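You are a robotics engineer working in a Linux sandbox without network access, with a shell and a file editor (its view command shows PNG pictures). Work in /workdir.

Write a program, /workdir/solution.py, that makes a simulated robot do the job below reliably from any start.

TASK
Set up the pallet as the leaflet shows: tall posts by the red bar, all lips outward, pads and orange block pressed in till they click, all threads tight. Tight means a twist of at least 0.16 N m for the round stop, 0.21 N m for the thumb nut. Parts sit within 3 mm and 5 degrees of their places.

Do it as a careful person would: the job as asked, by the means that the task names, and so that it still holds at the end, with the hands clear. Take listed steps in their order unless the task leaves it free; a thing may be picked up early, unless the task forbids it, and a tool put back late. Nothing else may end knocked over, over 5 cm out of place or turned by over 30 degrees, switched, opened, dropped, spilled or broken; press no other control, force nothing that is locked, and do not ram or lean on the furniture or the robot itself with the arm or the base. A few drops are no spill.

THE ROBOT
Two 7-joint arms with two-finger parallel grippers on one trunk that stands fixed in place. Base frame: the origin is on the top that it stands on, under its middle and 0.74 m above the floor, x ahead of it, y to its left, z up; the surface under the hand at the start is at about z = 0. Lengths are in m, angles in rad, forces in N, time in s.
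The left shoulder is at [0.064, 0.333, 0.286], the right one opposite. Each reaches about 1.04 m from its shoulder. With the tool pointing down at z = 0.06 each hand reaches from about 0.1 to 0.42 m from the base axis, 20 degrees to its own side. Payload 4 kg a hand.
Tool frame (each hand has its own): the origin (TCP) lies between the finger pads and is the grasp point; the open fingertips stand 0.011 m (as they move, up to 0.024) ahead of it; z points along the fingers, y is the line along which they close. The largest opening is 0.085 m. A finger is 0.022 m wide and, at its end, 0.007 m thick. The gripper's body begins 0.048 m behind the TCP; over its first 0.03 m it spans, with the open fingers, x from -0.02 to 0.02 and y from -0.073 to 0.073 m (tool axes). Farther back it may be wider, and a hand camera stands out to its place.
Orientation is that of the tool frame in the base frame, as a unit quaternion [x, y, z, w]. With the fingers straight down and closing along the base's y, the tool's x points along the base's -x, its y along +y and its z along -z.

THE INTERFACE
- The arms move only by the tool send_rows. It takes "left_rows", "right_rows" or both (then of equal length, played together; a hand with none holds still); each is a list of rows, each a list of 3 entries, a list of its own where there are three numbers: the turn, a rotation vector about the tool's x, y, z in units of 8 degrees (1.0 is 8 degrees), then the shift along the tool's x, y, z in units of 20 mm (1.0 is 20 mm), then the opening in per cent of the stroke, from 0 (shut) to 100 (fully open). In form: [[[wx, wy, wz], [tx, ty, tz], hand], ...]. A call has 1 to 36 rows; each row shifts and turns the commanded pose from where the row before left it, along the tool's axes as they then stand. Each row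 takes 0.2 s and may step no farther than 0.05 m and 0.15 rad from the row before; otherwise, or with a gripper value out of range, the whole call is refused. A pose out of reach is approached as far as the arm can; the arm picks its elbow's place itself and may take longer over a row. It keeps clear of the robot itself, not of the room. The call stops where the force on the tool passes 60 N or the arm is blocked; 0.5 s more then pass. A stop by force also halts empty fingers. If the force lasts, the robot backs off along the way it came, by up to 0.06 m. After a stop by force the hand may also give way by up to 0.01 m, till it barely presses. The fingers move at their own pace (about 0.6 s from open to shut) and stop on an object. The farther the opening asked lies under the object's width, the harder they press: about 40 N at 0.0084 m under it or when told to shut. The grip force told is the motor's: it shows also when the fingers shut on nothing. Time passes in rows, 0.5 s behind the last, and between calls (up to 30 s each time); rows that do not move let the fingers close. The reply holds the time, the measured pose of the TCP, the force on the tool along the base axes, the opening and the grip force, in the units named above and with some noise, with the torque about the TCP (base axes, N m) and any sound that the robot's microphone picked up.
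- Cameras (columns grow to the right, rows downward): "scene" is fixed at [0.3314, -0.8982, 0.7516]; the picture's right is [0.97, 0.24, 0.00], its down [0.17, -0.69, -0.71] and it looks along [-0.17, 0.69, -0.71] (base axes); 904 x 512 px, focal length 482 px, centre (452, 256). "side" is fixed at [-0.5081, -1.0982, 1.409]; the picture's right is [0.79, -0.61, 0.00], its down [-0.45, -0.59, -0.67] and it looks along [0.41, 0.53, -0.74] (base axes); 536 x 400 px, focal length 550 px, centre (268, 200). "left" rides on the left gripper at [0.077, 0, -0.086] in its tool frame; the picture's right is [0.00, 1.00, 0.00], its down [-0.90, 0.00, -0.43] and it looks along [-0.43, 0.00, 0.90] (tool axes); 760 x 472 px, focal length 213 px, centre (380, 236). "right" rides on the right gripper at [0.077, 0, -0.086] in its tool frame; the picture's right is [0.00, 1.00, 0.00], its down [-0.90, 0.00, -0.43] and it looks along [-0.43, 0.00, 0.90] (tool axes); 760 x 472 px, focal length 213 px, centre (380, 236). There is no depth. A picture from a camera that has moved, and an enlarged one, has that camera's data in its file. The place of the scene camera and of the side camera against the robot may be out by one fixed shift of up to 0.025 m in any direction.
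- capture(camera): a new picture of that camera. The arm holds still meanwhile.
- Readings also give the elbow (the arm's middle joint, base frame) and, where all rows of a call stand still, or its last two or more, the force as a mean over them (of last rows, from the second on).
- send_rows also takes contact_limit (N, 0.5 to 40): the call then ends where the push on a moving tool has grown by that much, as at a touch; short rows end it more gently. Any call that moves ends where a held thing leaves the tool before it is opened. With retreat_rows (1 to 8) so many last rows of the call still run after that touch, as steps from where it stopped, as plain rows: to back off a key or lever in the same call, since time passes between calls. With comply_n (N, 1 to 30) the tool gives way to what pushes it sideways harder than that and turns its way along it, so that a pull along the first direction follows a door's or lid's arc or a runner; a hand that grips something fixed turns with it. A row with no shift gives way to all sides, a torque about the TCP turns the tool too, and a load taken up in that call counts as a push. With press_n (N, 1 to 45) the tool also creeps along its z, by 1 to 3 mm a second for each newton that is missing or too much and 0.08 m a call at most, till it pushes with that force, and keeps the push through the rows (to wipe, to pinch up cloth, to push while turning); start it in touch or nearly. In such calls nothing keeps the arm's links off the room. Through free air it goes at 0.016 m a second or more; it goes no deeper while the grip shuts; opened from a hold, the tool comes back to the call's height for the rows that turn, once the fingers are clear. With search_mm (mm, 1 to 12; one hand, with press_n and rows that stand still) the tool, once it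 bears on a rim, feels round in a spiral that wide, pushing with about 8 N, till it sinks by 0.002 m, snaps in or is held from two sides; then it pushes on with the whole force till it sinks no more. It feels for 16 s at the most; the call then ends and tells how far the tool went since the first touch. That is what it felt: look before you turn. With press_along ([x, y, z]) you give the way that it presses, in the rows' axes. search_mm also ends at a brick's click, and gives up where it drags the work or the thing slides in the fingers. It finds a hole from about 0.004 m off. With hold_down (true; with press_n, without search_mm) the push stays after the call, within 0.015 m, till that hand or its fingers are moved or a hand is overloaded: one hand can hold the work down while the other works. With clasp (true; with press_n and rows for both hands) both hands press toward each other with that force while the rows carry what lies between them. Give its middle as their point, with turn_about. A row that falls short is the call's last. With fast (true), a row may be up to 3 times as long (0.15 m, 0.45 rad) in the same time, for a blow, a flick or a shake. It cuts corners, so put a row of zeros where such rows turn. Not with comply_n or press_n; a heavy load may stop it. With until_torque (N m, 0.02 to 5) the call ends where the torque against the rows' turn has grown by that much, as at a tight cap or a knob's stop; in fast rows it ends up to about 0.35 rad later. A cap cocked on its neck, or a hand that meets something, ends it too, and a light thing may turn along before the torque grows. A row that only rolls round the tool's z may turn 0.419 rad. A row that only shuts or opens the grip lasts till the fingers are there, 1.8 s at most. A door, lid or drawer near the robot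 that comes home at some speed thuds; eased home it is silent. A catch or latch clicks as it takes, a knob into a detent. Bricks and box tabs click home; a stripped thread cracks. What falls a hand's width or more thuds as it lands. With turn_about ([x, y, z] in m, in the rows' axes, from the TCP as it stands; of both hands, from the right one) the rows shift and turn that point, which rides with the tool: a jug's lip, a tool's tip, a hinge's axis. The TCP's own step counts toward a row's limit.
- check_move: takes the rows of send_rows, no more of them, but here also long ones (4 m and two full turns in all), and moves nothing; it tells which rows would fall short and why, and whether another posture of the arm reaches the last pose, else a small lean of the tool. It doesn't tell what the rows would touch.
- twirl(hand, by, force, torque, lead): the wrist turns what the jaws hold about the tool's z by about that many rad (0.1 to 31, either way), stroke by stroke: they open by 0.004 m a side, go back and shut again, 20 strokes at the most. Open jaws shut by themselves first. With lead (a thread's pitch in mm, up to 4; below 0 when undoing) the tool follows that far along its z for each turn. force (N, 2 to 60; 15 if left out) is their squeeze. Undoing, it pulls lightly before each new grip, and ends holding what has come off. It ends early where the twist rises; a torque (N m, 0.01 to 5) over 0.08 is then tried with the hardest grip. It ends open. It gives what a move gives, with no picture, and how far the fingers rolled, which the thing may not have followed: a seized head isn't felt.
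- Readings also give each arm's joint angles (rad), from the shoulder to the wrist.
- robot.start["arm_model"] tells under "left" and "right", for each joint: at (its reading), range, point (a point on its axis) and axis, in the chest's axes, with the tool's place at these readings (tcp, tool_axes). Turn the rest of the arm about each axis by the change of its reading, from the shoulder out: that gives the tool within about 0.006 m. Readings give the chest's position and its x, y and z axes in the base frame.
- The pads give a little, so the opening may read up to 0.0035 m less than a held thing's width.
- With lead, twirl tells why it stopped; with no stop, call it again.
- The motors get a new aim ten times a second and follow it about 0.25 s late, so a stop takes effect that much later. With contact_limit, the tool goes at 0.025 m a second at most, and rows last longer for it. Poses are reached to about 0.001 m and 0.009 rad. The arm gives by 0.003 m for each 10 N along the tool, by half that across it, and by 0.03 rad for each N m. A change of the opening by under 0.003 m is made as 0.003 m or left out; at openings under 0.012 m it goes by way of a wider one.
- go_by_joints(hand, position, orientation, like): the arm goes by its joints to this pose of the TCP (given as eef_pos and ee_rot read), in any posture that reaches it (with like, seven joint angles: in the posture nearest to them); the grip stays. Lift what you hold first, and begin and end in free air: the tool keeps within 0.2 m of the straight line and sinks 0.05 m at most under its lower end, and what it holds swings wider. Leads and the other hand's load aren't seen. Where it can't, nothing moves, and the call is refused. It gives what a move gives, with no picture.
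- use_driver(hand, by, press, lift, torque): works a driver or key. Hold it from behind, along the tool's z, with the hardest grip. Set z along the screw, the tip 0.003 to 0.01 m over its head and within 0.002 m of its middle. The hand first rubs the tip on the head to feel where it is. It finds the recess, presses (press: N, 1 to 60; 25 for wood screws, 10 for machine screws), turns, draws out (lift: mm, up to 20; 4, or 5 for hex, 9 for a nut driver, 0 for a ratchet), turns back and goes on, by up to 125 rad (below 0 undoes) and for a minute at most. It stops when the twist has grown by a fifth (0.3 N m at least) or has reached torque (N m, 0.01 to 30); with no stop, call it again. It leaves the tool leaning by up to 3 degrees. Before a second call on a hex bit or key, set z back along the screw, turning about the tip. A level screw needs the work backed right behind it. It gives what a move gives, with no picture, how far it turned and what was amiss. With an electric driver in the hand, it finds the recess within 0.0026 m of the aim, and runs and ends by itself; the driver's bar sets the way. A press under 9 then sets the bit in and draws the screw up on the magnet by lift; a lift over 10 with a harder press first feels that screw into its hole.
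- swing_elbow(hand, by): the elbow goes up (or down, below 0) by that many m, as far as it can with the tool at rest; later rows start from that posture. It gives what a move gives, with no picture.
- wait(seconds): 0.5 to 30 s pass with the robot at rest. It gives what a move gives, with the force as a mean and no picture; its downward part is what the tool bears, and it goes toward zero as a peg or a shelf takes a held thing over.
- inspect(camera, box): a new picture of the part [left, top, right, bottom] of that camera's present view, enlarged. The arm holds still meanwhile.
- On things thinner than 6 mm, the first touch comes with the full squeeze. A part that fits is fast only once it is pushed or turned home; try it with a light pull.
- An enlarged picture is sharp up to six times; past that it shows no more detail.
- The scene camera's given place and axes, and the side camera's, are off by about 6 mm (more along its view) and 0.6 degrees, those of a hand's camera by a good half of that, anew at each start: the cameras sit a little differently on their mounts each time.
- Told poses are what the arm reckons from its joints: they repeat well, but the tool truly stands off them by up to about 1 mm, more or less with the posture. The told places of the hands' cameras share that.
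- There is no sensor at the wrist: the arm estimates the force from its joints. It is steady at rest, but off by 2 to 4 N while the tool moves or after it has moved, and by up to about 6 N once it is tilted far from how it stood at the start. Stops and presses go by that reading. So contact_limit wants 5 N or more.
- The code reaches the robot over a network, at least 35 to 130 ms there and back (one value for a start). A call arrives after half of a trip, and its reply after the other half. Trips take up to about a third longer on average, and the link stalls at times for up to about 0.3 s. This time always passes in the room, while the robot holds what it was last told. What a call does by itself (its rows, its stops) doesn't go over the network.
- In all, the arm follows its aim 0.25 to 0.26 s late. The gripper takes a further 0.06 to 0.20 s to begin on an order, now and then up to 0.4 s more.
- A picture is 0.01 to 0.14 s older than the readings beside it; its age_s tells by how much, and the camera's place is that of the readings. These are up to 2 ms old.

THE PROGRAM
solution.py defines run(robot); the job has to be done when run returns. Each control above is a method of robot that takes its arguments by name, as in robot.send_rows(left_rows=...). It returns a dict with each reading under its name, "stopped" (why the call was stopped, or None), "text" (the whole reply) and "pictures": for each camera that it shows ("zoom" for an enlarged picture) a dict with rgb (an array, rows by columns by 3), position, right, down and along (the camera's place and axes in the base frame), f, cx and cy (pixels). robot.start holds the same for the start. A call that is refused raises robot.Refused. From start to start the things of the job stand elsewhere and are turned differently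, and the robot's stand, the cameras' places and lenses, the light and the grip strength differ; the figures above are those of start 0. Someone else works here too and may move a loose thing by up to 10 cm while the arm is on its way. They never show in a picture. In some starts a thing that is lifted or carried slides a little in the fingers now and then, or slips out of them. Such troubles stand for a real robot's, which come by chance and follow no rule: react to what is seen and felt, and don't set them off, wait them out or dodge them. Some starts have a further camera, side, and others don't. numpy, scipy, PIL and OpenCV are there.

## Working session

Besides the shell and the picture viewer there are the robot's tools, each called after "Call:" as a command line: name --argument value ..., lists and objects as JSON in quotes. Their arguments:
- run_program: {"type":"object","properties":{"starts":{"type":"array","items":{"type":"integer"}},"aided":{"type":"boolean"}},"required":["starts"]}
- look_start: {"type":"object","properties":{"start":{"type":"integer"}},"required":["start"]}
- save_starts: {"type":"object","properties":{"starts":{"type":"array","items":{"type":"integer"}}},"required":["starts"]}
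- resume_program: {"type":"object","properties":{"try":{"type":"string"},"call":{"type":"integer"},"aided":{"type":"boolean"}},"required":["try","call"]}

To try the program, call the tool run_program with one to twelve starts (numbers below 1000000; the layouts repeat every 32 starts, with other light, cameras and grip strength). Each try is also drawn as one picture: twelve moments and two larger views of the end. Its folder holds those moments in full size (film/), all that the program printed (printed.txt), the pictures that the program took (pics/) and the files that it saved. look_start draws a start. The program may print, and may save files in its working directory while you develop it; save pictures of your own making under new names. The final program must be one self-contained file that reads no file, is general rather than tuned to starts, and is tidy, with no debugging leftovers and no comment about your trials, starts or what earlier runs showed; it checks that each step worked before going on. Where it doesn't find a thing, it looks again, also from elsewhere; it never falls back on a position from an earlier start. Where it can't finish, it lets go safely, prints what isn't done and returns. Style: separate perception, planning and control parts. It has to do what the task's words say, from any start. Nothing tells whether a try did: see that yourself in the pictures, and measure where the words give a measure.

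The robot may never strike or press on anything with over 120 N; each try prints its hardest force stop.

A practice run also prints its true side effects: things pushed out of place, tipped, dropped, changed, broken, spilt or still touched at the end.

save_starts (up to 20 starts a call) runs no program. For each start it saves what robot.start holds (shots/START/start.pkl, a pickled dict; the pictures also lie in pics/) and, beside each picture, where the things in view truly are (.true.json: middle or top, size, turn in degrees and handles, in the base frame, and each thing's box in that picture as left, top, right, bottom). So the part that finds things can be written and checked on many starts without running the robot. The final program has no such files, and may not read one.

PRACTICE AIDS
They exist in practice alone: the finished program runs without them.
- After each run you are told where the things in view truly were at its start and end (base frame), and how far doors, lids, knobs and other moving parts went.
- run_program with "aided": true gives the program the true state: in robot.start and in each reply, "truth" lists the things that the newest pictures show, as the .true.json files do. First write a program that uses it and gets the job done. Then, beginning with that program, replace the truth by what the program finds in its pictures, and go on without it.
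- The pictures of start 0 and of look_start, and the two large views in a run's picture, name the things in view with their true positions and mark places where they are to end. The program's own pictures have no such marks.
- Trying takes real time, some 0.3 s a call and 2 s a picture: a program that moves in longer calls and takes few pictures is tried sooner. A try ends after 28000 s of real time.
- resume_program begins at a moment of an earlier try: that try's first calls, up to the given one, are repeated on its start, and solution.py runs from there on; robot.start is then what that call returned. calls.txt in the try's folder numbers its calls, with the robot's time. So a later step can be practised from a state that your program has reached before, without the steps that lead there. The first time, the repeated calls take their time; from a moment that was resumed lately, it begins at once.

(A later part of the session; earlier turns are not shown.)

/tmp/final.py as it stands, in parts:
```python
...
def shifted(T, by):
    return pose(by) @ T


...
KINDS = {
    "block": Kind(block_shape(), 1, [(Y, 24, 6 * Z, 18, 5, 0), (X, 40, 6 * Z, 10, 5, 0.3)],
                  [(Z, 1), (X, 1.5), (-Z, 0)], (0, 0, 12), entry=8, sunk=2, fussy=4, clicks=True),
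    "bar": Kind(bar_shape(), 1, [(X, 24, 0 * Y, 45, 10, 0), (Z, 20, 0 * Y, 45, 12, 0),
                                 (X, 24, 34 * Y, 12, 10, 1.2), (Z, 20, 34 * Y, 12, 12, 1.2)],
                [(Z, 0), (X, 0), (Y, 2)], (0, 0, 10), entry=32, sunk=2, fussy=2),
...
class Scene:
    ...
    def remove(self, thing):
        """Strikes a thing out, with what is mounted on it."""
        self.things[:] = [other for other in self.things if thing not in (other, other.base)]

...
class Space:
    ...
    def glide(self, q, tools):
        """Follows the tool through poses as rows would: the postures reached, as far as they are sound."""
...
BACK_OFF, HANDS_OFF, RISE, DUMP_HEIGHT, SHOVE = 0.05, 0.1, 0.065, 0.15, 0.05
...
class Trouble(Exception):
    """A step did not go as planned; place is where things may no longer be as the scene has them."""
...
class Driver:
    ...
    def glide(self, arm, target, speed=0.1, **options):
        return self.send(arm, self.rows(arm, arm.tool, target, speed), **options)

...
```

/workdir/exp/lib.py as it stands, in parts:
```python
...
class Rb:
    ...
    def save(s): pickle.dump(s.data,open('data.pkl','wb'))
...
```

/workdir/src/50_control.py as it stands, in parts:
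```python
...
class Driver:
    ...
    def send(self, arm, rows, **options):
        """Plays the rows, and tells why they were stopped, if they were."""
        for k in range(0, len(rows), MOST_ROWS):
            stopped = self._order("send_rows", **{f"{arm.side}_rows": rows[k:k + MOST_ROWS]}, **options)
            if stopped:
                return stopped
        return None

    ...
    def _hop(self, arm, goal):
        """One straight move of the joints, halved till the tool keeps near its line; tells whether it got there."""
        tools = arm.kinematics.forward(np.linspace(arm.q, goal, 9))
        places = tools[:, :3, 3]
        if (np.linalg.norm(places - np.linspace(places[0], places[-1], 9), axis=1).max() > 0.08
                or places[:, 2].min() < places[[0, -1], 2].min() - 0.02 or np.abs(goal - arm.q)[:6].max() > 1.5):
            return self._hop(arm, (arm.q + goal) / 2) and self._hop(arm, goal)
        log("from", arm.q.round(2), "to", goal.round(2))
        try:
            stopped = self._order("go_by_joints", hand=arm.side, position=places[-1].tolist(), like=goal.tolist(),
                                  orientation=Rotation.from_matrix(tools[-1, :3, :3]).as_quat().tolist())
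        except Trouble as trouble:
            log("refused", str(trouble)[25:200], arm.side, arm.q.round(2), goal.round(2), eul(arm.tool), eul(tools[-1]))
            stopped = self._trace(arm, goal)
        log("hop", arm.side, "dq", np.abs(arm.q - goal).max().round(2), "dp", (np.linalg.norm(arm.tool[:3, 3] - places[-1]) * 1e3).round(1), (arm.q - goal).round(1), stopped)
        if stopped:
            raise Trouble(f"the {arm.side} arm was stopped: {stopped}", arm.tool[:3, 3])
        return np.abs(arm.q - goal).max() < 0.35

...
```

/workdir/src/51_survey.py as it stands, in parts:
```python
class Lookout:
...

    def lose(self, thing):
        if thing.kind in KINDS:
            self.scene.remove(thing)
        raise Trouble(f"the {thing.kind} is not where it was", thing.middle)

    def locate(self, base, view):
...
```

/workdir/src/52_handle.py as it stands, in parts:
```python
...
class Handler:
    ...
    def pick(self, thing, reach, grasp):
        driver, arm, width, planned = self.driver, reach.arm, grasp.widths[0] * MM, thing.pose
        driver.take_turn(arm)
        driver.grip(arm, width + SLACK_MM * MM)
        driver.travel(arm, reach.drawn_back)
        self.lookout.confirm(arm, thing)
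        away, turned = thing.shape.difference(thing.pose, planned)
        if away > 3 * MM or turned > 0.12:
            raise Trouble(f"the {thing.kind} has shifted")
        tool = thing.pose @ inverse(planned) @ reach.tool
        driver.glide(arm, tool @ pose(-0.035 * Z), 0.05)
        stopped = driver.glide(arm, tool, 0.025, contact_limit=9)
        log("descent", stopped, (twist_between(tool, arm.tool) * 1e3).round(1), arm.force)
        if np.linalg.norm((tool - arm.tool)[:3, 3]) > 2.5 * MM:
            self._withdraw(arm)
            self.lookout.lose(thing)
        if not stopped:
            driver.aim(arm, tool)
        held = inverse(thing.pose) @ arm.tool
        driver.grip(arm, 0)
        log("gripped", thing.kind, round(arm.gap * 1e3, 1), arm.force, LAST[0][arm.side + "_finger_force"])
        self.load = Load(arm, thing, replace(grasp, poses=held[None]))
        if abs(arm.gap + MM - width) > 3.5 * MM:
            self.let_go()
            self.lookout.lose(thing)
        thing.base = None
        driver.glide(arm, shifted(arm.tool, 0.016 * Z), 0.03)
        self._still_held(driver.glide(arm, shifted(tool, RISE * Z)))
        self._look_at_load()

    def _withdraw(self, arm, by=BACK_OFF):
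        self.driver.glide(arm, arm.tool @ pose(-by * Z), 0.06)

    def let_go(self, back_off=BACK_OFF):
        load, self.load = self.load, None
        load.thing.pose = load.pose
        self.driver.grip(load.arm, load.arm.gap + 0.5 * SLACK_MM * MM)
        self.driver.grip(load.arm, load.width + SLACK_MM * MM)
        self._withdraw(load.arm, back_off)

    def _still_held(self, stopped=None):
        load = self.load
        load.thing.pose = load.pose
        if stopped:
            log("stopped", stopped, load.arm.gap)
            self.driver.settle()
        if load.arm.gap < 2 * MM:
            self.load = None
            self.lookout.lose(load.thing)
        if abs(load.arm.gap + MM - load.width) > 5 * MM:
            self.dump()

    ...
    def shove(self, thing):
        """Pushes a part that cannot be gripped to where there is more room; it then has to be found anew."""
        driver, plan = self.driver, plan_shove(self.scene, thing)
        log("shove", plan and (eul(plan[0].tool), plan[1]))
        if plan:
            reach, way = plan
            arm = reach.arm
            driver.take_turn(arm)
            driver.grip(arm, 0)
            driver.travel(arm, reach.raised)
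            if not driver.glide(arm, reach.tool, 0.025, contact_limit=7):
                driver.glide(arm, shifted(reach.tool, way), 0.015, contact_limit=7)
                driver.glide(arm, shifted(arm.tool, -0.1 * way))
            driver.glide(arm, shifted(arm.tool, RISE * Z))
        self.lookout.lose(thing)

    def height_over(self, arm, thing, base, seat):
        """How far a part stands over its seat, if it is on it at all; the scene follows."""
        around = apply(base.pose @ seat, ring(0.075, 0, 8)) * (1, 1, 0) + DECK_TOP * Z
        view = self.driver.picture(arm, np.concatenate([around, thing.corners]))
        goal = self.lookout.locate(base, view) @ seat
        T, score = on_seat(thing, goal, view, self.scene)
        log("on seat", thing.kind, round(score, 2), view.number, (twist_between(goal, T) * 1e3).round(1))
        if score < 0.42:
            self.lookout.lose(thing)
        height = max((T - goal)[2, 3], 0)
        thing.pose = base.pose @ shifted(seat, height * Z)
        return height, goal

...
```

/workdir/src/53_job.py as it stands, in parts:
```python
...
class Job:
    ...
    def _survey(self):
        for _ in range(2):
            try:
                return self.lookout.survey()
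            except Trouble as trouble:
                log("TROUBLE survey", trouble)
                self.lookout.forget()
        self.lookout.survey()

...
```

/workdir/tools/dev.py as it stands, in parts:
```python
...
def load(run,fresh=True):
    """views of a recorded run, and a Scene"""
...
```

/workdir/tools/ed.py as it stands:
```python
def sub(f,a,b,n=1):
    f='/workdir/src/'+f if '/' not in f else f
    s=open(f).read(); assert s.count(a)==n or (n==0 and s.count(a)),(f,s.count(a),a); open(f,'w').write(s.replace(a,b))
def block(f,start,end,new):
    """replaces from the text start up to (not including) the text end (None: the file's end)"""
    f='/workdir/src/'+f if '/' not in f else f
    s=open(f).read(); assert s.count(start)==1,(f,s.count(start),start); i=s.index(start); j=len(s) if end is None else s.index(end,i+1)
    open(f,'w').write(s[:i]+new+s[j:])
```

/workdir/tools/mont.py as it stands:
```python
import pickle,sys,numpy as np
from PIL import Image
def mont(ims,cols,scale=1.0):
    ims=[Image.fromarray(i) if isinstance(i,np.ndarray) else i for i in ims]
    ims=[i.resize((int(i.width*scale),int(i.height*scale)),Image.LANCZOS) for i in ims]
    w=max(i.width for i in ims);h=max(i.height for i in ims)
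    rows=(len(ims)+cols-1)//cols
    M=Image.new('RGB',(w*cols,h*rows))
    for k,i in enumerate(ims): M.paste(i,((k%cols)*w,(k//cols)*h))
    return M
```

```bash
cd /workdir && export PYTHONPATH=$PYTHONPATH:tools OMP_NUM_THREADS=1 && grep -l "crack" runs/0[234]*/log.txt; grep -n "lose(" src/*.py | cut -c1-140; python3 - <<'EOF'
from ed import *
sub('51_survey.py','''    def lose(self, thing):
        if thing.kind in KINDS:
            self.scene.remove(thing)
        raise Trouble(f"the {thing.kind} is not where it was", thing.middle)
''','''    def lose(self, thing, why="is not where it was"):
        if thing.kind in KINDS:
            self.scene.remove(thing)
        raise Trouble(f"the {thing.kind} {why}", thing.middle)
''')
sub('52_handle.py','''            self._withdraw(arm)
            self.lookout.lose(thing)
        if not stopped:''','''            self._withdraw(arm)
            self.lookout.lose(thing, "was not reached")
        if not stopped:''')
sub('52_handle.py','''            self.let_go()
            self.lookout.lose(thing)
''','''            self.let_go()
            self.lookout.lose(thing, "was not gripped as planned")
''')
sub('52_handle.py','''            self.lookout.lose(load.thing)
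''','''            self.lookout.lose(load.thing, "has dropped from the fingers")
''')
sub('52_handle.py','''            self._withdraw(arm)
            self.lookout.lose(thing)

    def _sight''','''            self._withdraw(arm)
            self.lookout.lose(thing, "had to be left on the bench")

    def _sight''')
sub('52_handle.py','''            driver.glide(arm, shifted(arm.tool, RISE * Z))
        self.lookout.lose(thing)
''','''            driver.glide(arm, shifted(arm.tool, RISE * Z))
        self.lookout.lose(thing, "could not be gripped where it lay")
''')
sub('52_handle.py','''        if score < 0.42:
            self.lookout.lose(thing)
''','''        if score < 0.42:
            self.lookout.lose(thing, "is not on its seat")
''')
sub('53_job.py','''                    self.lookout.lose(thing)
            except Trouble as trouble:
                log("TROUBLE", kind, trouble)
''','''                    self.lookout.lose(thing, "is not home")
            except Trouble as trouble:
                log("TROUBLE", kind, trouble)
                print(f"Trying again: {trouble}.")
''')
sub('53_job.py','''                log("TROUBLE survey", trouble)
''','''                log("TROUBLE survey", trouble)
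                print(f"Looking again: {trouble}.")
''')
EOF
python3 tools/final.py && cp solution.py bak/final_a.py && cp -r src bak/src_c9b
```

```text
src/51_survey.py:164:            self.lose(missed[0])
src/51_survey.py:169:            self.lose(thing)
src/51_survey.py:172:    def lose(self, thing):
src/51_survey.py:183:            self.lose(deck)
src/51_survey.py:191:            self.lose(base)
src/52_handle.py:55:            self.lookout.lose(thing)
src/52_handle.py:64:            self.lookout.lose(thing)
src/52_handle.py:88:            self.lookout.lose(load.thing)
src/52_handle.py:108:            self.lookout.lose(thing)
src/52_handle.py:284:        self.lookout.lose(thing)
src/52_handle.py:294:            self.lookout.lose(thing)
src/53_job.py:78:                    self.lookout.lose(thing)
2705 lines
used once: ['__add__', 'run', '__len__']
unused in distances {'values'}
debug words: []
long lines: 0
```

Call:
run_program --starts '[83,84,85,86,87,88,89,90,91,92]'

```text
start 83: the program ran to its end; ended at 1766 s after 832 calls; force stops 0; side effects: none; picture: runs/041_start83/film.png
truly, at the start (base frame, m): pallet deck middle [0.216, -0.093, 0.03], turned 90.0 degrees; tall post middle [0.358, 0.35, 0.042], turned -12.0 degrees; tall post middle [0.367, 0.132, 0.048], turned -82.0 degrees; short post middle [0.12, 0.241, 0.031], turned -101.0 degrees; short post middle [0.117, 0.117, 0.031], turned 25.0 degrees; end bar middle [0.32, -0.333, 0.024], turned -90.0 degrees; rest pad middle [0.165, -0.296, 0.009], turned -41.0 degrees; rest pad middle [0.296, -0.272, 0.009], turned 42.0 degrees; rest pad middle [0.134, -0.37, 0.009], turned 157.0 degrees; rest pad middle [0.219, -0.542, 0.009], turned -11.0 degrees; data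 block middle [0.346, -0.531, 0.01], turned -3.0 degrees; round stop middle [0.49, -0.323, 0.018], turned 37.0 degrees; thumb nut middle [0.424, -0.11, 0.009], turned -51.0 degrees; thumb nut middle [0.407, -0.55, 0.009], turned -131.0 degrees; leaflet middle [0.581, -0.081, 0.133], turned -92.0 degrees; pad board middle [0.29, -0.405, 0.007], turned -90.0 degrees
truly, at the end (base frame, m): pallet deck middle [0.216, -0.092, 0.03], turned 90.0 degrees; tall post middle [0.272, -0.16, 0.056], turned -90.0 degrees; tall post middle [0.16, -0.161, 0.056], turned 90.0 degrees; short post middle [0.272, -0.04, 0.045], turned -90.0 degrees; short post middle [0.159, -0.041, 0.045], turned 90.0 degrees; end bar middle [0.216, -0.22, 0.036], turned 90.0 degrees; rest pad middle [0.269, -0.16, 0.08], turned -7.0 degrees; rest pad middle [0.163, -0.161, 0.08], turned -66.0 degrees; rest pad middle [0.269, -0.04, 0.058], turned 149.0 degrees; rest pad middle [0.162, -0.041, 0.058], turned -96.0 degrees; data block middle [0.216, -0.1, 0.028], turned -90.0 degrees; round stop middle [0.215, 0.02, 0.056], turned -14.0 degrees; thumb nut middle [0.188, -0.22, 0.054], turned 109.0 degrees; thumb nut middle [0.244, -0.22, 0.054], turned 107.0 degrees; dowels bin middle [0.663, 0.36, 0.363], turned -90.0 degrees; bushes bin middle [0.663, -0.56, 0.363], turned -90.0 degrees
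Trying again: the block has shifted.
Trying again: the nut has shifted.
Trying again: the stop has shifted.
Trying again: the pad has shifted.
The pallet is set up.

start 84: the program ran to its end; ended at 1886 s after 935 calls; force stops 0; side effects: none; picture: runs/041_start84/film.png
truly, at the start (base frame, m): pallet deck middle [0.175, 0.037, 0.03], turned 90.0 degrees; tall post middle [0.265, 0.434, 0.042], turned 148.0 degrees; tall post middle [0.335, 0.245, 0.048], turned -90.0 degrees; short post middle [0.141, 0.404, 0.019], turned 70.0 degrees; short post middle [0.121, 0.249, 0.031], turned -158.0 degrees; end bar middle [0.304, -0.195, 0.023], turned 8.0 degrees; rest pad middle [0.361, -0.098, 0.009], turned -146.0 degrees; rest pad middle [0.228, -0.28, 0.015], turned -90.0 degrees; rest pad middle [0.228, -0.33, 0.015], turned -90.0 degrees; rest pad middle [0.195, -0.445, 0.009], turned 121.0 degrees; data block middle [0.454, -0.412, 0.01], turned -37.0 degrees; round stop middle [0.253, -0.449, 0.018], turned -84.0 degrees; thumb nut middle [0.167, -0.333, 0.009], turned -65.0 degrees; thumb nut middle [0.3, -0.465, 0.009], turned 95.0 degrees; leaflet middle [0.555, 0.032, 0.133], turned -85.0 degrees; bushes bin middle [0.663, -0.46, 0.363], turned -90.0 degrees
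truly, at the end (base frame, m): pallet deck middle [0.175, 0.037, 0.03], turned 90.0 degrees; tall post middle [0.119, -0.031, 0.056], turned 90.0 degrees; tall post middle [0.231, -0.031, 0.056], turned -90.0 degrees; short post middle [0.231, 0.088, 0.045], turned -90.0 degrees; short post middle [0.119, 0.089, 0.045], turned 90.0 degrees; end bar middle [0.174, -0.092, 0.036], turned 90.0 degrees; rest pad middle [0.122, -0.031, 0.08], turned 12.0 degrees; rest pad middle [0.228, -0.031, 0.08], turned -11.0 degrees; rest pad middle [0.122, 0.089, 0.058], turned 0.0 degrees; rest pad middle [0.228, 0.088, 0.058], turned 44.0 degrees; data block middle [0.175, 0.029, 0.028], turned -90.0 degrees; round stop middle [0.175, 0.149, 0.056], turned -82.0 degrees; thumb nut middle [0.146, -0.091, 0.054], turned 104.0 degrees; thumb nut middle [0.202, -0.092, 0.054], turned 102.0 degrees; bushes bin middle [0.663, -0.46, 0.363], turned -90.0 degrees; dowels bin middle [0.663, 0.46, 0.363], turned -90.0 degrees
Trying again: the tall post has dropped from the fingers.
The pallet is set up.

start 85: the program ran to its end; ended at 1671 s after 817 calls; force stops 0; side effects: none; picture: runs/041_start85/film.png
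truly, at the start (base frame, m): pallet deck middle [0.17, 0.111, 0.03], turned 93.0 degrees; tall post middle [0.389, 0.446, 0.042], turned -161.0 degrees; tall post middle [0.395, 0.26, 0.042], turned 70.0 degrees; short post middle [0.275, 0.562, 0.031], turned -115.0 degrees; short post middle [0.185, 0.358, 0.037], turned -100.0 degrees; end bar middle [0.343, -0.151, 0.024], turned 163.0 degrees; rest pad middle [0.3, -0.017, 0.009], turned -112.0 degrees; rest pad middle [0.132, -0.151, 0.009], turned 92.0 degrees; rest pad middle [0.097, -0.112, 0.009], turned -74.0 degrees; rest pad middle [0.228, -0.28, 0.015], turned -90.0 degrees; data block middle [0.469, -0.259, 0.01], turned 163.0 degrees; round stop middle [0.379, 0.094, 0.018], turned 149.0 degrees; thumb nut middle [0.216, -0.369, 0.009], turned -101.0 degrees; thumb nut middle [0.174, -0.301, 0.009], turned -46.0 degrees; leaflet middle [0.564, 0.099, 0.133], turned -84.0 degrees; pad board middle [0.29, -0.205, 0.007], turned -90.0 degrees
truly, at the end (base frame, m): pallet deck middle [0.17, 0.111, 0.03], turned 93.0 degrees; tall post middle [0.229, 0.046, 0.056], turned -87.0 degrees; tall post middle [0.117, 0.041, 0.056], turned 93.0 degrees; short post middle [0.224, 0.166, 0.045], turned -87.0 degrees; short post middle [0.111, 0.161, 0.045], turned 93.0 degrees; end bar middle [0.175, -0.017, 0.036], turned 93.0 degrees; rest pad middle [0.226, 0.046, 0.08], turned -34.0 degrees; rest pad middle [0.12, 0.041, 0.08], turned -24.0 degrees; rest pad middle [0.114, 0.161, 0.058], turned 106.0 degrees; rest pad middle [0.221, 0.166, 0.058], turned 148.0 degrees; data block middle [0.17, 0.103, 0.028], turned -87.0 degrees; round stop middle [0.165, 0.223, 0.056], turned -75.0 degrees; thumb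 nut middle [0.147, -0.018, 0.054], turned 110.0 degrees; thumb nut middle [0.203, -0.015, 0.054], turned -90.0 degrees; bushes bin middle [0.663, -0.36, 0.363], turned -90.0 degrees; dowels bin middle [0.663, 0.56, 0.363], turned -90.0 degrees
Trying again: the pad was not gripped as planned.
The pallet is set up.

start 86: the program ran to its end; ended at 1809 s after 892 calls; force stops 0; side effects: none; picture: runs/041_start86/film.png
truly, at the start (base frame, m): pallet deck middle [0.244, -0.129, 0.03], turned 177.0 degrees; tall post middle [0.342, 0.246, 0.048], turned -87.0 degrees; tall post middle [0.426, 0.173, 0.017], turned 70.0 degrees; short post middle [0.087, 0.232, 0.031], turned -113.0 degrees; short post middle [0.142, 0.048, 0.031], turned 166.0 degrees; end bar middle [0.32, -0.333, 0.024], turned -90.0 degrees; rest pad middle [0.194, -0.259, 0.009], turned -89.0 degrees; rest pad middle [0.228, -0.38, 0.015], turned -90.0 degrees; rest pad middle [0.228, -0.43, 0.015], turned -90.0 degrees; rest pad middle [0.326, -0.536, 0.009], turned -137.0 degrees; data block middle [0.468, -0.448, 0.01], turned 52.0 degrees; round stop middle [0.159, -0.5, 0.018], turned -74.0 degrees; thumb nut middle [0.181, -0.557, 0.009], turned 171.0 degrees; thumb nut middle [0.154, -0.442, 0.009], turned 33.0 degrees; bushes bin middle [0.663, -0.56, 0.363], turned -90.0 degrees; leaflet middle [0.569, 0.03, 0.133], turned -85.0 degrees
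truly, at the end (base frame, m): pallet deck middle [0.243, -0.128, 0.03], turned 177.0 degrees; tall post middle [0.309, -0.187, 0.056], turned 177.0 degrees; tall post middle [0.314, -0.075, 0.056], turned -3.0 degrees; short post middle [0.194, -0.069, 0.045], turned -3.0 degrees; short post middle [0.189, -0.181, 0.045], turned 177.0 degrees; end bar middle [0.371, -0.134, 0.036], turned 177.0 degrees; rest pad middle [0.309, -0.184, 0.08], turned -110.0 degrees; rest pad middle [0.194, -0.072, 0.058], turned -123.0 degrees; rest pad middle [0.189, -0.178, 0.058], turned 97.0 degrees; rest pad middle [0.314, -0.078, 0.08], turned -167.0 degrees; data block middle [0.251, -0.128, 0.028], turned -3.0 degrees; round stop middle [0.132, -0.122, 0.056], turned -90.0 degrees; thumb nut middle [0.373, -0.106, 0.054], turned -129.0 degrees; thumb nut middle [0.37, -0.162, 0.054], turned -83.0 degrees; dowels bin middle [0.663, 0.36, 0.363], turned -90.0 degrees; bushes bin middle [0.663, -0.56, 0.363], turned -90.0 degrees
Trying again: the stop is not where it was.
The pallet is set up.

start 87: the program ran to its end; ended at 1715 s after 832 calls; force stops 0; side effects: none; picture: runs/041_start87/film.png
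truly, at the start (base frame, m): pallet deck middle [0.351, -0.262, 0.03], turned -87.0 degrees; tall post middle [0.092, -0.623, 0.042], turned -177.0 degrees; tall post middle [0.095, -0.528, 0.042], turned -179.0 degrees; short post middle [0.305, -0.648, 0.031], turned 95.0 degrees; short post middle [0.37, -0.546, 0.017], turned -13.0 degrees; end bar middle [0.157, -0.018, 0.024], turned -78.0 degrees; rest pad middle [0.299, -0.05, 0.009], turned -155.0 degrees; rest pad middle [0.364, 0.029, 0.009], turned 145.0 degrees; rest pad middle [0.431, 0.088, 0.009], turned -79.0 degrees; rest pad middle [0.222, 0.13, 0.015], turned 90.0 degrees; data block middle [0.136, 0.229, 0.01], turned 86.0 degrees; round stop middle [0.024, 0.132, 0.018], turned 101.0 degrees; thumb nut middle [0.283, 0.017, 0.009], turned -99.0 degrees; thumb nut middle [0.276, 0.168, 0.009], turned 140.0 degrees; post holder middle [0.222, -0.534, 0.009], turned 89.0 degrees; pad board middle [0.16, 0.055, 0.007], turned 90.0 degrees
truly, at the end (base frame, m): pallet deck middle [0.351, -0.262, 0.03], turned -87.0 degrees; tall post middle [0.403, -0.191, 0.056], turned -87.0 degrees; tall post middle [0.291, -0.198, 0.056], turned 93.0 degrees; short post middle [0.411, -0.311, 0.045], turned -86.0 degrees; short post middle [0.298, -0.318, 0.045], turned 93.0 degrees; end bar middle [0.344, -0.134, 0.036], turned 93.0 degrees; rest pad middle [0.294, -0.198, 0.08], turned 30.0 degrees; rest pad middle [0.4, -0.191, 0.08], turned -155.0 degrees; rest pad middle [0.408, -0.311, 0.058], turned 172.0 degrees; rest pad middle [0.301, -0.317, 0.058], turned -27.0 degrees; data block middle [0.351, -0.254, 0.028], turned -87.0 degrees; round stop middle [0.358, -0.374, 0.056], turned 92.0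 degrees; thumb nut middle [0.372, -0.133, 0.054], turned 66.0 degrees; thumb nut middle [0.316, -0.136, 0.054], turned 111.0 degrees
The pallet is set up.

start 88: the program ran to its end; ended at 1829 s after 890 calls; force stops 0; side effects: none; picture: runs/041_start88/film.png
truly, at the start (base frame, m): pallet deck middle [0.176, -0.074, 0.03], turned -92.0 degrees; tall post middle [0.408, 0.31, 0.042], turned -88.0 degrees; tall post middle [0.507, 0.13, 0.042], turned 9.0 degrees; short post middle [0.049, 0.151, 0.031], turned -56.0 degrees; short post middle [0.245, 0.145, 0.037], turned -90.0 degrees; end bar middle [0.326, -0.283, 0.024], turned -89.0 degrees; rest pad middle [0.144, -0.329, 0.009], turned 101.0 degrees; rest pad middle [0.185, -0.291, 0.009], turned 25.0 degrees; rest pad middle [0.159, -0.402, 0.009], turned -22.0 degrees; rest pad middle [0.318, -0.502, 0.009], turned -165.0 degrees; data block middle [0.368, -0.446, 0.016], turned -85.0 degrees; round stop middle [0.297, -0.418, 0.031], turned -178.0 degrees; thumb nut middle [0.226, -0.267, 0.014], turned 11.0 degrees; thumb nut middle [0.319, -0.56, 0.009], turned 9.0 degrees; bushes bin middle [0.663, -0.56, 0.363], turned -90.0 degrees; leaflet middle [0.577, -0.153, 0.133], turned -92.0 degrees
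truly, at the end (base frame, m): pallet deck middle [0.176, -0.075, 0.03], turned -92.0 degrees; tall post middle [0.235, -0.009, 0.056], turned -92.0 degrees; tall post middle [0.122, -0.005, 0.056], turned 88.0 degrees; short post middle [0.118, -0.124, 0.045], turned 88.0 degrees; short post middle [0.23, -0.129, 0.045], turned -92.0 degrees; end bar middle [0.181, 0.053, 0.036], turned -92.0 degrees; rest pad middle [0.227, -0.129, 0.058], turned 51.0 degrees; rest pad middle [0.125, -0.005, 0.08], turned 30.0 degrees; rest pad middle [0.232, -0.009, 0.08], turned -61.0 degrees; rest pad middle [0.121, -0.124, 0.058], turned 8.0 degrees; data block middle [0.176, -0.067, 0.028], turned 88.0 degrees; round stop middle [0.171, -0.187, 0.056], turned 116.0 degrees; thumb nut middle [0.153, 0.054, 0.054], turned -166.0 degrees; thumb nut middle [0.209, 0.052, 0.054], turned 151.0 degrees; dowels bin middle [0.663, 0.36, 0.363], turned -90.0 degrees; bushes bin middle [0.663, -0.56, 0.363], turned -90.0 degrees
Trying again: the nut is not where it was.
Trying again: the nut could not be gripped where it lay.
The pallet is set up.

start 89: the program ran to its end; ended at 2131 s after 1075 calls; force stops 0; side effects: none; picture: runs/041_start89/film.png
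truly, at the start (base frame, m): pallet deck middle [0.286, 0.032, 0.03], turned -87.0 degrees; tall post middle [0.393, 0.433, 0.042], turned -120.0 degrees; tall post middle [0.428, 0.228, 0.042], turned 47.0 degrees; short post middle [0.177, 0.433, 0.031], turned -67.0 degrees; short post middle [0.245, 0.245, 0.037], turned -90.0 degrees; end bar middle [0.291, -0.23, 0.024], turned 119.0 degrees; rest pad middle [0.167, -0.211, 0.009], turned -104.0 degrees; rest pad middle [0.09, -0.137, 0.009], turned 59.0 degrees; rest pad middle [0.039, -0.24, 0.009], turned 0.0 degrees; rest pad middle [0.333, -0.454, 0.009], turned 169.0 degrees; data block middle [0.539, -0.303, 0.01], turned 137.0 degrees; round stop middle [0.153, -0.439, 0.018], turned -52.0 degrees; thumb nut middle [0.418, -0.075, 0.009], turned 157.0 degrees; thumb nut middle [0.158, -0.087, 0.009], turned -17.0 degrees; bushes bin middle [0.663, -0.46, 0.363], turned -90.0 degrees; leaflet middle [0.581, 0.092, 0.133], turned -90.0 degrees
truly, at the end (base frame, m): pallet deck middle [0.286, 0.032, 0.03], turned -87.0 degrees; tall post middle [0.226, 0.097, 0.056], turned 93.0 degrees; tall post middle [0.338, 0.103, 0.056], turned -87.0 degrees; short post middle [0.232, -0.023, 0.045], turned 93.0 degrees; short post middle [0.344, -0.017, 0.045], turned -87.0 degrees; end bar middle [0.278, 0.159, 0.036], turned -87.0 degrees; rest pad middle [0.341, -0.017, 0.058], turned 19.0 degrees; rest pad middle [0.335, 0.103, 0.08], turned 125.0 degrees; rest pad middle [0.235, -0.023, 0.058], turned -145.0 degrees; rest pad middle [0.229, 0.097, 0.08], turned 172.0 degrees; data block middle [0.285, 0.04, 0.028], turned -86.0 degrees; round stop middle [0.292, -0.08, 0.056], turned -37.0 degrees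; thumb nut middle [0.306, 0.161, 0.054], turned 157.0 degrees; thumb nut middle [0.25, 0.158, 0.054], turned 61.0 degrees; bushes bin middle [0.663, -0.46, 0.363], turned -90.0 degrees; dowels bin middle [0.663, 0.46, 0.363], turned -90.0 degrees
Trying again: the block is not where it was.
Trying again: the tall post has dropped from the fingers.
Trying again: the pad has dropped from the fingers.
Trying again: the pad has shifted.
Trying again: the pad has dropped from the fingers.
Trying again: the pad has dropped from the fingers.
Trying again: the pad was not gripped as planned.
The pallet is set up.

start 90: the program ran to its end; ended at 7700 s after 4432 calls; force stops 1, the hardest at 147 N; side effects: pl short1 on the floor; pl bench bin0 was pushed out of place; picture: runs/041_start90/film.png
truly, at the start (base frame, m): pallet deck middle [0.326, -0.19, 0.03], turned -102.0 degrees; tall post middle [0.333, 0.241, 0.042], turned 145.0 degrees; tall post middle [0.326, 0.037, 0.048], turned -93.0 degrees; short post middle [0.133, 0.083, 0.031], turned -60.0 degrees; short post middle [0.171, -0.123, 0.031], turned 136.0 degrees; end bar middle [0.38, -0.413, 0.024], turned 71.0 degrees; rest pad middle [0.248, -0.425, 0.015], turned -84.0 degrees; rest pad middle [0.138, -0.483, 0.009], turned 43.0 degrees; rest pad middle [0.064, -0.481, 0.009], turned -8.0 degrees; rest pad middle [0.052, -0.57, 0.009], turned -123.0 degrees; data block middle [0.113, -0.642, 0.01], turned 90.0 degrees; round stop middle [0.471, -0.719, 0.018], turned -65.0 degrees; thumb nut middle [0.142, -0.217, 0.009], turned -8.0 degrees; thumb nut middle [0.18, -0.388, 0.009], turned -100.0 degrees; bushes bin middle [0.663, -0.66, 0.363], turned -90.0 degrees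; pad board middle [0.317, -0.494, 0.007], turned -84.0 degrees
truly, at the end (base frame, m): pallet deck middle [0.357, -0.063, 0.042], turned -120.0 degrees; tall post middle [0.453, -0.157, 0.017], turned 177.0 degrees; tall post middle [0.16, 0.25, 0.017], turned 122.0 degrees; short post middle [0.223, 0.134, 0.037], turned 50.0 degrees; short post middle [-1.056, -0.503, -0.721], turned 96.0 degrees; end bar middle [0.419, 0.048, 0.057], turned -118.0 degrees; rest pad middle [0.248, -0.425, 0.015], turned -84.0 degrees; rest pad middle [0.138, -0.483, 0.009], turned 43.0 degrees; rest pad middle [0.064, -0.481, 0.009], turned -8.0 degrees; rest pad middle [0.382, -0.332, 0.008], turned -103.0 degrees; data block middle [0.361, -0.056, 0.041], turned -120.0 degrees; round stop middle [0.302, -0.162, 0.06], turned 179.0 degrees; thumb nut middle [0.405, 0.077, 0.072], turned 165.0 degrees; thumb nut middle [0.445, 0.032, 0.073], turned 40.0 degrees; dowels bin middle [0.663, 0.311, 0.363], turned -90.0 degrees
Trying again: the short post is not where it was.
Trying again: the right hand was knocked.
Trying again: the pad has dropped from the fingers.
Trying again: not found: short post.
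Trying again: not found: short post.
Trying again: not found: short post.
Trying again: not found: short post.
Trying again: not found: short post.
Trying again: not found: short post.
Trying again: not found: short post.
Trying again: not found: short post.
Trying again: not found: short post.
Trying again: not found: short post.
Trying again: not found: short post.
Trying again: not found: short post.
Trying again: not found: short post.
Trying again: not found: short post.
Stopped: the pad could not be mounted.
Not mounted: block, bar, nut, nut, tall post, tall post, short post, short post, pad, pad, pad, pad.

start 91: the program ran to its end; ended at 1702 s after 805 calls; force stops 0; side effects: none; picture: runs/041_start91/film.png
truly, at the start (base frame, m): pallet deck middle [0.201, 0.073, 0.03], turned 99.0 degrees; tall post middle [0.306, 0.47, 0.042], turned 125.0 degrees; tall post middle [0.335, 0.295, 0.048], turned -90.0 degrees; short post middle [0.189, 0.469, 0.031], turned -114.0 degrees; short post middle [0.147, 0.323, 0.031], turned -176.0 degrees; end bar middle [0.404, -0.17, 0.018], turned 142.0 degrees; rest pad middle [0.228, -0.18, 0.015], turned -90.0 degrees; rest pad middle [0.228, -0.23, 0.015], turned -90.0 degrees; rest pad middle [0.122, -0.251, 0.009], turned -100.0 degrees; rest pad middle [0.328, -0.41, 0.009], turned -6.0 degrees; data block middle [0.408, -0.385, 0.01], turned 112.0 degrees; round stop middle [0.163, -0.395, 0.018], turned 125.0 degrees; thumb nut middle [0.399, -0.264, 0.009], turned 97.0 degrees; thumb nut middle [0.3, -0.186, 0.022], turned 51.0 degrees; leaflet middle [0.542, 0.153, 0.133], turned -94.0 degrees; bushes bin middle [0.663, -0.41, 0.363], turned -90.0 degrees
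truly, at the end (base frame, m): pallet deck middle [0.202, 0.073, 0.03], turned 99.0 degrees; tall post middle [0.157, -0.002, 0.056], turned 99.0 degrees; tall post middle [0.268, 0.015, 0.056], turned -81.0 degrees; short post middle [0.138, 0.115, 0.045], turned 99.0 degrees; short post middle [0.249, 0.133, 0.045], turned -81.0 degrees; end bar middle [0.221, -0.053, 0.036], turned 98.0 degrees; rest pad middle [0.141, 0.116, 0.058], turned 53.0 degrees; rest pad middle [0.246, 0.133, 0.058], turned -169.0 degrees; rest pad middle [0.265, 0.014, 0.08], turned -161.0 degrees; rest pad middle [0.16, -0.002, 0.08], turned 19.0 degrees; data block middle [0.203, 0.065, 0.028], turned -82.0 degrees; round stop middle [0.184, 0.184, 0.056], turned -111.0 degrees; thumb nut middle [0.249, -0.049, 0.054], turned -131.0 degrees; thumb nut middle [0.194, -0.058, 0.054], turned 26.0 degrees; bushes bin middle [0.663, -0.41, 0.363], turned -90.0 degrees; dowels bin middle [0.663, 0.51, 0.363], turned -90.0 degrees
The pallet is set up.

start 92: the program ran to its end; ended at 1633 s after 805 calls; force stops 0; side effects: none; picture: runs/041_start92/film.png
truly, at the start (base frame, m): pallet deck middle [0.341, -0.272, 0.03], turned 101.0 degrees; tall post middle [-0.027, -0.68, 0.042], turned 151.0 degrees; tall post middle [0.021, -0.457, 0.042], turned 128.0 degrees; short post middle [0.201, -0.684, 0.031], turned -116.0 degrees; short post middle [0.205, -0.495, 0.037], turned 90.0 degrees; end bar middle [0.117, -0.118, 0.01], turned -32.0 degrees; rest pad middle [0.321, -0.072, 0.009], turned 50.0 degrees; rest pad middle [0.222, 0.03, 0.015], turned 90.0 degrees; rest pad middle [0.222, 0.08, 0.015], turned 90.0 degrees; rest pad middle [0.4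, 0.097, 0.009], turned -133.0 degrees; data block middle [0.102, 0.123, 0.016], turned 90.0 degrees; round stop middle [0.173, 0.095, 0.031], turned 166.0 degrees; thumb nut middle [0.036, 0.113, 0.009], turned -56.0 degrees; thumb nut middle [0.307, 0.027, 0.009], turned 63.0 degrees; post holder middle [0.16, -0.54, 0.009], turned 90.0 degrees
truly, at the end (base frame, m): pallet deck middle [0.34, -0.272, 0.03], turned 100.0 degrees; tall post middle [0.298, -0.348, 0.056], turned 100.0 degrees; tall post middle [0.408, -0.328, 0.056], turned -80.0 degrees; short post middle [0.276, -0.23, 0.045], turned 100.0 degrees; short post middle [0.386, -0.211, 0.045], turned -80.0 degrees; end bar middle [0.364, -0.398, 0.036], turned -79.0 degrees; rest pad middle [0.405, -0.328, 0.08], turned -47.0 degrees; rest pad middle [0.383, -0.211, 0.058], turned -94.0 degrees; rest pad middle [0.279, -0.23, 0.058], turned 55.0 degrees; rest pad middle [0.301, -0.348, 0.08], turned 137.0 degrees; data block middle [0.342, -0.279, 0.028], turned -79.0 degrees; round stop middle [0.32, -0.161, 0.056], turned -71.0 degrees; thumb nut middle [0.391, -0.392, 0.054], turned 107.0 degrees; thumb nut middle [0.336, -0.403, 0.054], turned 108.0 degrees
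Trying again: the stop has shifted.
Trying again: the deck is not where it was.
The pallet is set up.
```

```bash
cd /workdir; ls runs/041_start90 runs/041_start90/film; ls runs/041_start90/pics | wc -l; ls runs/041_start90/pics | sed -n '1,6p'; grep -c twirl runs/041_start90/calls.txt; grep -n twirl runs/041_start90/calls.txt | tail -1; cat runs/041_start90/pics/$(ls runs/041_start90/pics | grep json | sed -n 100p)
```

```text
runs/041_start90:
calls.txt
film
film.png
pics
printed.txt
solution.py

runs/041_start90/film:
00_0s.png
01_103s.png
02_331s.png
03_721s.png
04_1121s.png
05_1734s.png
06_2658s.png
07_3286s.png
08_4057s.png
09_5038s.png
10_6521s.png
11_7700s.png
4508
000_left.json
000_left.png
000_right.json
000_right.png
000_scene.json
000_scene.png
50
505:505 1251.3 s twirl
{"position": [0.285, -0.2374, 0.2088], "right": [0.9897, 0.0144, -0.1425], "down": [0.1391, -0.3314, 0.9331], "along": [-0.0338, -0.9433, -0.33], "f": 646.5, "cx": 60.8, "cy": 204.1, "age_s": 0.093}
```

View /workdir/runs/041_start90/film.png

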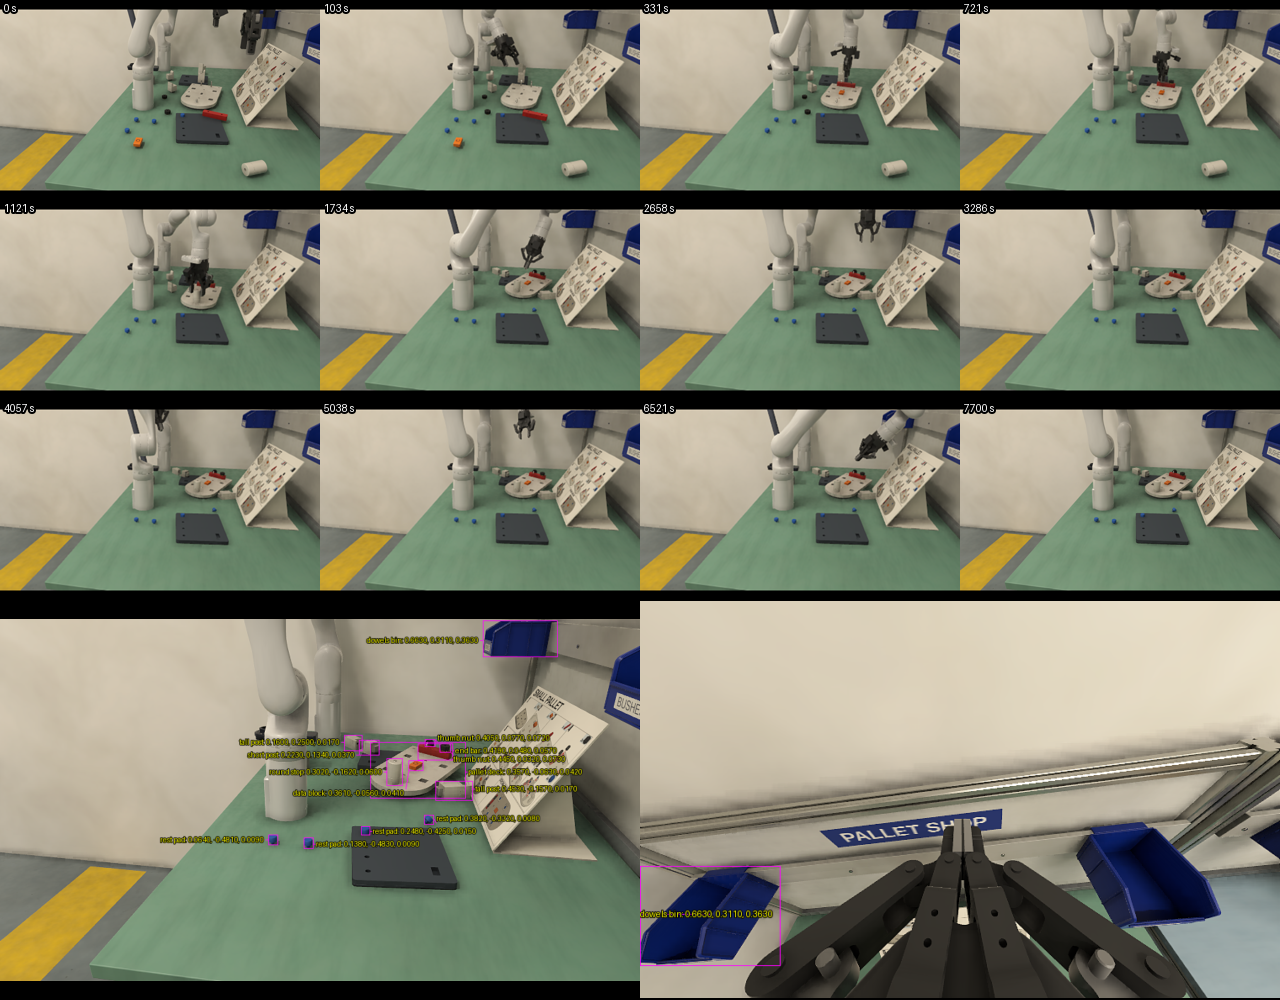

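```bash
cd /workdir && awk '$2>1540 && $2<1700' runs/041_start90/calls.txt | awk '{printf "%s:%s:%s ", $1,$2,$4}' | sed 's/send_rows/R/g; s/go_by_joints/J/g; s/inspect/I/g; s/wait/W/g' | fold -w 200; echo; ls runs/041_start90/pics | grep png | sed -n '140,200p' | tr '\n' ' '; grep -n -B12 -A6 "passed its limit" runs/025_start19/log.txt | cut -c1-260
```

```text
708:1546.4:R 709:1547.5:R 710:1554.8:J 711:1555.9:R 712:1557.8:J 713:1560.5:J 714:1563.3:J 715:1565.2:J 716:1566.2:W 717:1566.3:I 718:1566.3:I 719:1566.4:I 720:1572.6:J 721:1573.7:W 722:1573.7:I 723:1
578.2:J 724:1581.4:J 725:1582.5:W 726:1582.5:I 727:1587.8:J 728:1592.7:J 729:1593.7:W 730:1593.8:I 731:1596.9:J 732:1597.9:W 733:1598.0:I 734:1598.0:I 735:1598.1:I 736:1598.2:I 737:1598.2:I 738:1601.2
:J 739:1602.3:W 740:1602.3:I 741:1602.4:I 742:1602.4:I 743:1602.5:I 744:1602.6:I 745:1605.7:J 746:1606.8:W 747:1606.8:I 748:1606.9:I 749:1606.9:I 750:1613.8:J 751:1614.8:W 752:1614.8:I 753:1614.9:I 75
4:1615.0:I 755:1615.0:I 756:1645.3:J 757:1646.3:W 758:1646.4:I 759:1646.4:I 760:1646.5:I 761:1649.7:J 762:1650.7:W 763:1650.8:I 764:1654.0:J 765:1655.0:W 766:1655.1:I 767:1655.1:I 768:1655.2:I 769:165
5.3:I 770:1655.3:I 771:1655.4:I 772:1655.5:I 773:1658.9:J 774:1660.0:W 775:1660.0:I 776:1660.1:I 777:1660.2:I 778:1660.2:I 779:1660.3:I 780:1660.3:I 781:1660.4:I 782:1663.6:J 783:1664.7:W 784:1664.7:I
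 785:1664.8:I 786:1664.8:I 787:1664.9:I 788:1665.0:I 789:1665.0:I 790:1665.1:I 791:1698.7:J 
1162_zoom.png 1163_zoom.png 1164_zoom.png 1167_zoom.png 1168_zoom.png 1169_zoom.png 116_zoom.png 1170_zoom.png 1174_zoom.png 1175_zoom.png 1176_zoom.png 1179_zoom.png 1180_zoom.png 1181_zoom.png 1184_zoom.png 1185_zoom.png 1186_zoom.png 1189_zoom.png 1190_zoom.png 1191_zoom.png 1192_zoom.png 1196_zoom.png 1197_zoom.png 1198_zoom.png 1199_zoom.png 1202_zoom.png 1203_zoom.png 1204_zoom.png 1205_zoom.png 1209_zoom.png 120_zoom.png 1210_zoom.png 1211_zoom.png 1212_zoom.png 1215_zoom.png 1216_zoom.png 1217_zoom.png 1218_zoom.png 121_zoom.png 1222_zoom.png 1223_zoom.png 1224_zoom.png 1225_zoom.png 1229_zoom.png 1230_zoom.png 1231_zoom.png 1232_zoom.png 1235_zoom.png 1236_zoom.png 1237_zoom.png 1241_zoom.png 1242_zoom.png 1243_zoom.png 1244_zoom.png 1245_zoom.png 1248_zoom.png 1249_zoom.png 1250_zoom.png 1251_zoom.png 1252_zoom.png 1255_zoom.png 678-1749s/907 from [ 1.28  0.4  -0.08  1.97  0.6   0.77  1.35] to [ 1.28  0.4  -0.08  1.98  0.62  0.77  1.33]
679-1750s/907 hop left dq 0.01 dp 0.6 [ 0. -0.  0.  0. -0. -0.  0.] None
680-1751s/908   firm 0.8 0.4 slid 0.81 [-0.  -0.2  0.4]
681-1751s/908 in hand 0.8 215 [-0.3 -0.2 -0.  -0.1  7.3  0.2] 16.7
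682-1751s/909 locate deck 0.89 216 [-0.5 -0.5  0.  -0.   0.  -1.9]
683-1751s/909 locate post 0.84 [-0.1 -0.3 -0.1 -0.2 -0.4  3.6]
684-1754s/910   firm 0.8 0.4 slid 0.79 [-0.1  0.5 -0.4]
685-1754s/910 in hand 0.8 217 [ 0.4  0.5  0.  -0.4  0.8  0.8] 17.7
686-1754s/910 locate deck 0.89 217 [ 0.1  0.3 -0.   0.1  0.  -0.3]
687-1754s/910 locate post 0.81 [-0.2 -0.3 -0.   0.2 -0.   0.4]
688-1758s/913 press 7 {} off [-0.2 -0.8  4.2] [-1.67  0.36  5.33]  None
689-1760s/914 press 7 {} off [ 0.1 -0.8  4.1] [-1.51  0.91  7.12]  None
690:1763s/917 stopped stopped in row 8 (left hand): the force on the tool passed its limit at 60 N (the readings are from after the stop); the commanded pose is now the measured one 0.018
691:1764s/917 press 9 {'search_mm': 4} off [0.4 0.2 5.3] [-2.43  0.86 -1.54]  stopped in row 8 (left hand): the force on the tool passed its limit at 60 N (the readings are from after the stop); the commanded pose is now the measured one
692-1766s/919 press 20 {} off [  0.5  -0.4 -10.7] [-2.56  3.04 12.45]  None
693-1768s/921 press 20 {} off [  0.6  -0.4 -10.8] [-2.77  4.55 20.09]  None
694-1771s/923 press 30 {} off [  0.6  -0.3 -10.9] [-3.12  5.69 29.06]  None
695-1776s/926 locate deck 0.19 218 [ 0.   2.  -0.1  0.2  0.   0.2]
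696-1776s/926 TROUBLE pad the deck is not where it was
697-1778s/926 from [ 1.33  0.38 -0.11  1.97  0.62  0.84  1.26] to [ 0.67  0.09 -0.06  1.74  0.31  0.72  1.26]
```

```bash
cd /workdir && awk '$2>1470 && $2<1550' runs/041_start90/calls.txt | awk '{printf "%s:%s:%s ", $1,$2,$4}' | sed 's/send_rows/R/g; s/go_by_joints/J/g; s/inspect/I/g; s/wait/W/g' | fold -w 200; echo; ls runs/041_start90/pics | grep png | sort -n | awk -F_ '$1>670 && $1<722' | tr '\n' ' '; grep -n "def mont" -A14 tools/mont.py
```

```text
661:1472.5:J 662:1473.6:J 663:1474.6:W 664:1474.7:I 665:1474.7:I 666:1476.4:R 667:1477.4:W 668:1477.5:I 669:1478.4:R 670:1479.2:R 671:1481.4:R 672:1483.5:R 673:1485.3:R 674:1486.2:R 675:1487.8:R 676:1
488.8:W 677:1488.9:I 678:1495.4:R 679:1497.8:J 680:1500.2:J 681:1501.2:R 682:1503.9:J 683:1506.8:J 684:1508.0:J 685:1509.1:W 686:1509.1:I 687:1509.2:I 688:1510.2:R 689:1512.1:R 690:1512.9:R 691:1513.6
:R 692:1514.6:R 693:1515.7:R 694:1516.9:R 695:1517.9:W 696:1518.0:I 697:1521.3:J 698:1524.6:J 699:1525.6:W 700:1525.7:I 701:1525.8:I 702:1527.4:R 703:1528.5:W 704:1528.5:I 705:1529.4:R 706:1530.3:R 70
7:1532.5:R 708:1546.4:R 709:1547.5:R 
675_zoom.png 676_zoom.png 685_zoom.png 689_zoom.png 690_zoom.png 693_zoom.png 702_zoom.png 711_zoom.png 712_zoom.png 3:def mont(ims,cols,scale=1.0):
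4-    ims=[Image.fromarray(i) if isinstance(i,np.ndarray) else i for i in ims]
5-    ims=[i.resize((int(i.width*scale),int(i.height*scale)),Image.LANCZOS) for i in ims]
6-    w=max(i.width for i in ims);h=max(i.height for i in ims)
7-    rows=(len(ims)+cols-1)//cols
8-    M=Image.new('RGB',(w*cols,h*rows))
9-    for k,i in enumerate(ims): M.paste(i,((k%cols)*w,(k//cols)*h))
10-    return M
```

```bash
cd /workdir && export PYTHONPATH=$PYTHONPATH:tools && python3 - <<'EOF'
from mont import mont
from PIL import Image, ImageDraw
import json
ims=[]
for n in (721,725,726,729,742,744):
    im=Image.open(f'runs/041_start90/pics/{n}_zoom.png').convert('RGB'); ImageDraw.Draw(im).text((5,5),str(n),fill=(255,255,0)); ims.append(im)
    print(n,json.load(open(f'runs/041_start90/pics/{n}_zoom.json')))
mont(ims,3,0.62).save('view/v.png')
EOF
```

```text
Traceback (most recent call last):
  File "<stdin>", line 6, in <module>
FileNotFoundError: [Errno 2] No such file or directory: 'runs/041_start90/pics/721_zoom.png'
```

View /workdir/view/v.png

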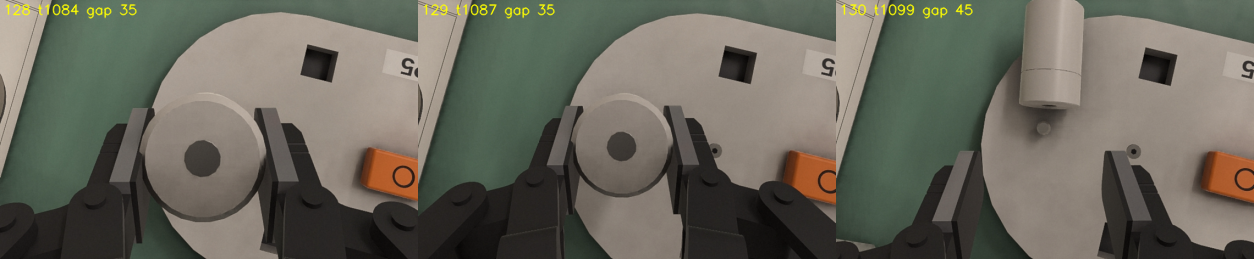

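```bash
cd /workdir && ls runs/041_start90/pics | grep png | sort -n | awk -F_ '$1>640 && $1<760 {printf "%s ",$1}'; echo; awk '$4=="inspect" && $1>630 && $1<750 {printf "%s ",$1}' runs/041_start90/calls.txt; echo; head -5 runs/041_start90/calls.txt; ls runs/041_start90/pics | grep png | sort -n | head -12 | tr '\n' ' '; awk '$4=="inspect" {printf "%s ",$1}' runs/041_start90/calls.txt | cut -c1-80
```

```text
645 652 653 654 655 658 661 665 668 675 676 685 689 690 693 702 711 712 722 727 728 731 740 749 750 759 
631 640 649 650 659 664 665 668 677 686 687 696 700 701 704 717 718 719 722 726 730 733 734 735 736 737 740 741 742 743 744 747 748 749 
1 1.1 s send_rows
2 1.9 s send_rows
3 3.9 s go_by_joints
4 8.3 s go_by_joints
5 10.2 s go_by_joints
000_left.png 000_right.png 000_scene.png 000_side.png 008_zoom.png 009_zoom.png 010_zoom.png 011_zoom.png 015_zoom.png 016_zoom.png 017_zoom.png 018_zoom.png 7 8 9 10 13 14 15 16 20 21 22 23 30 31 32 33 37 38 39 40 45 46 47 48 51 54 59 62
```

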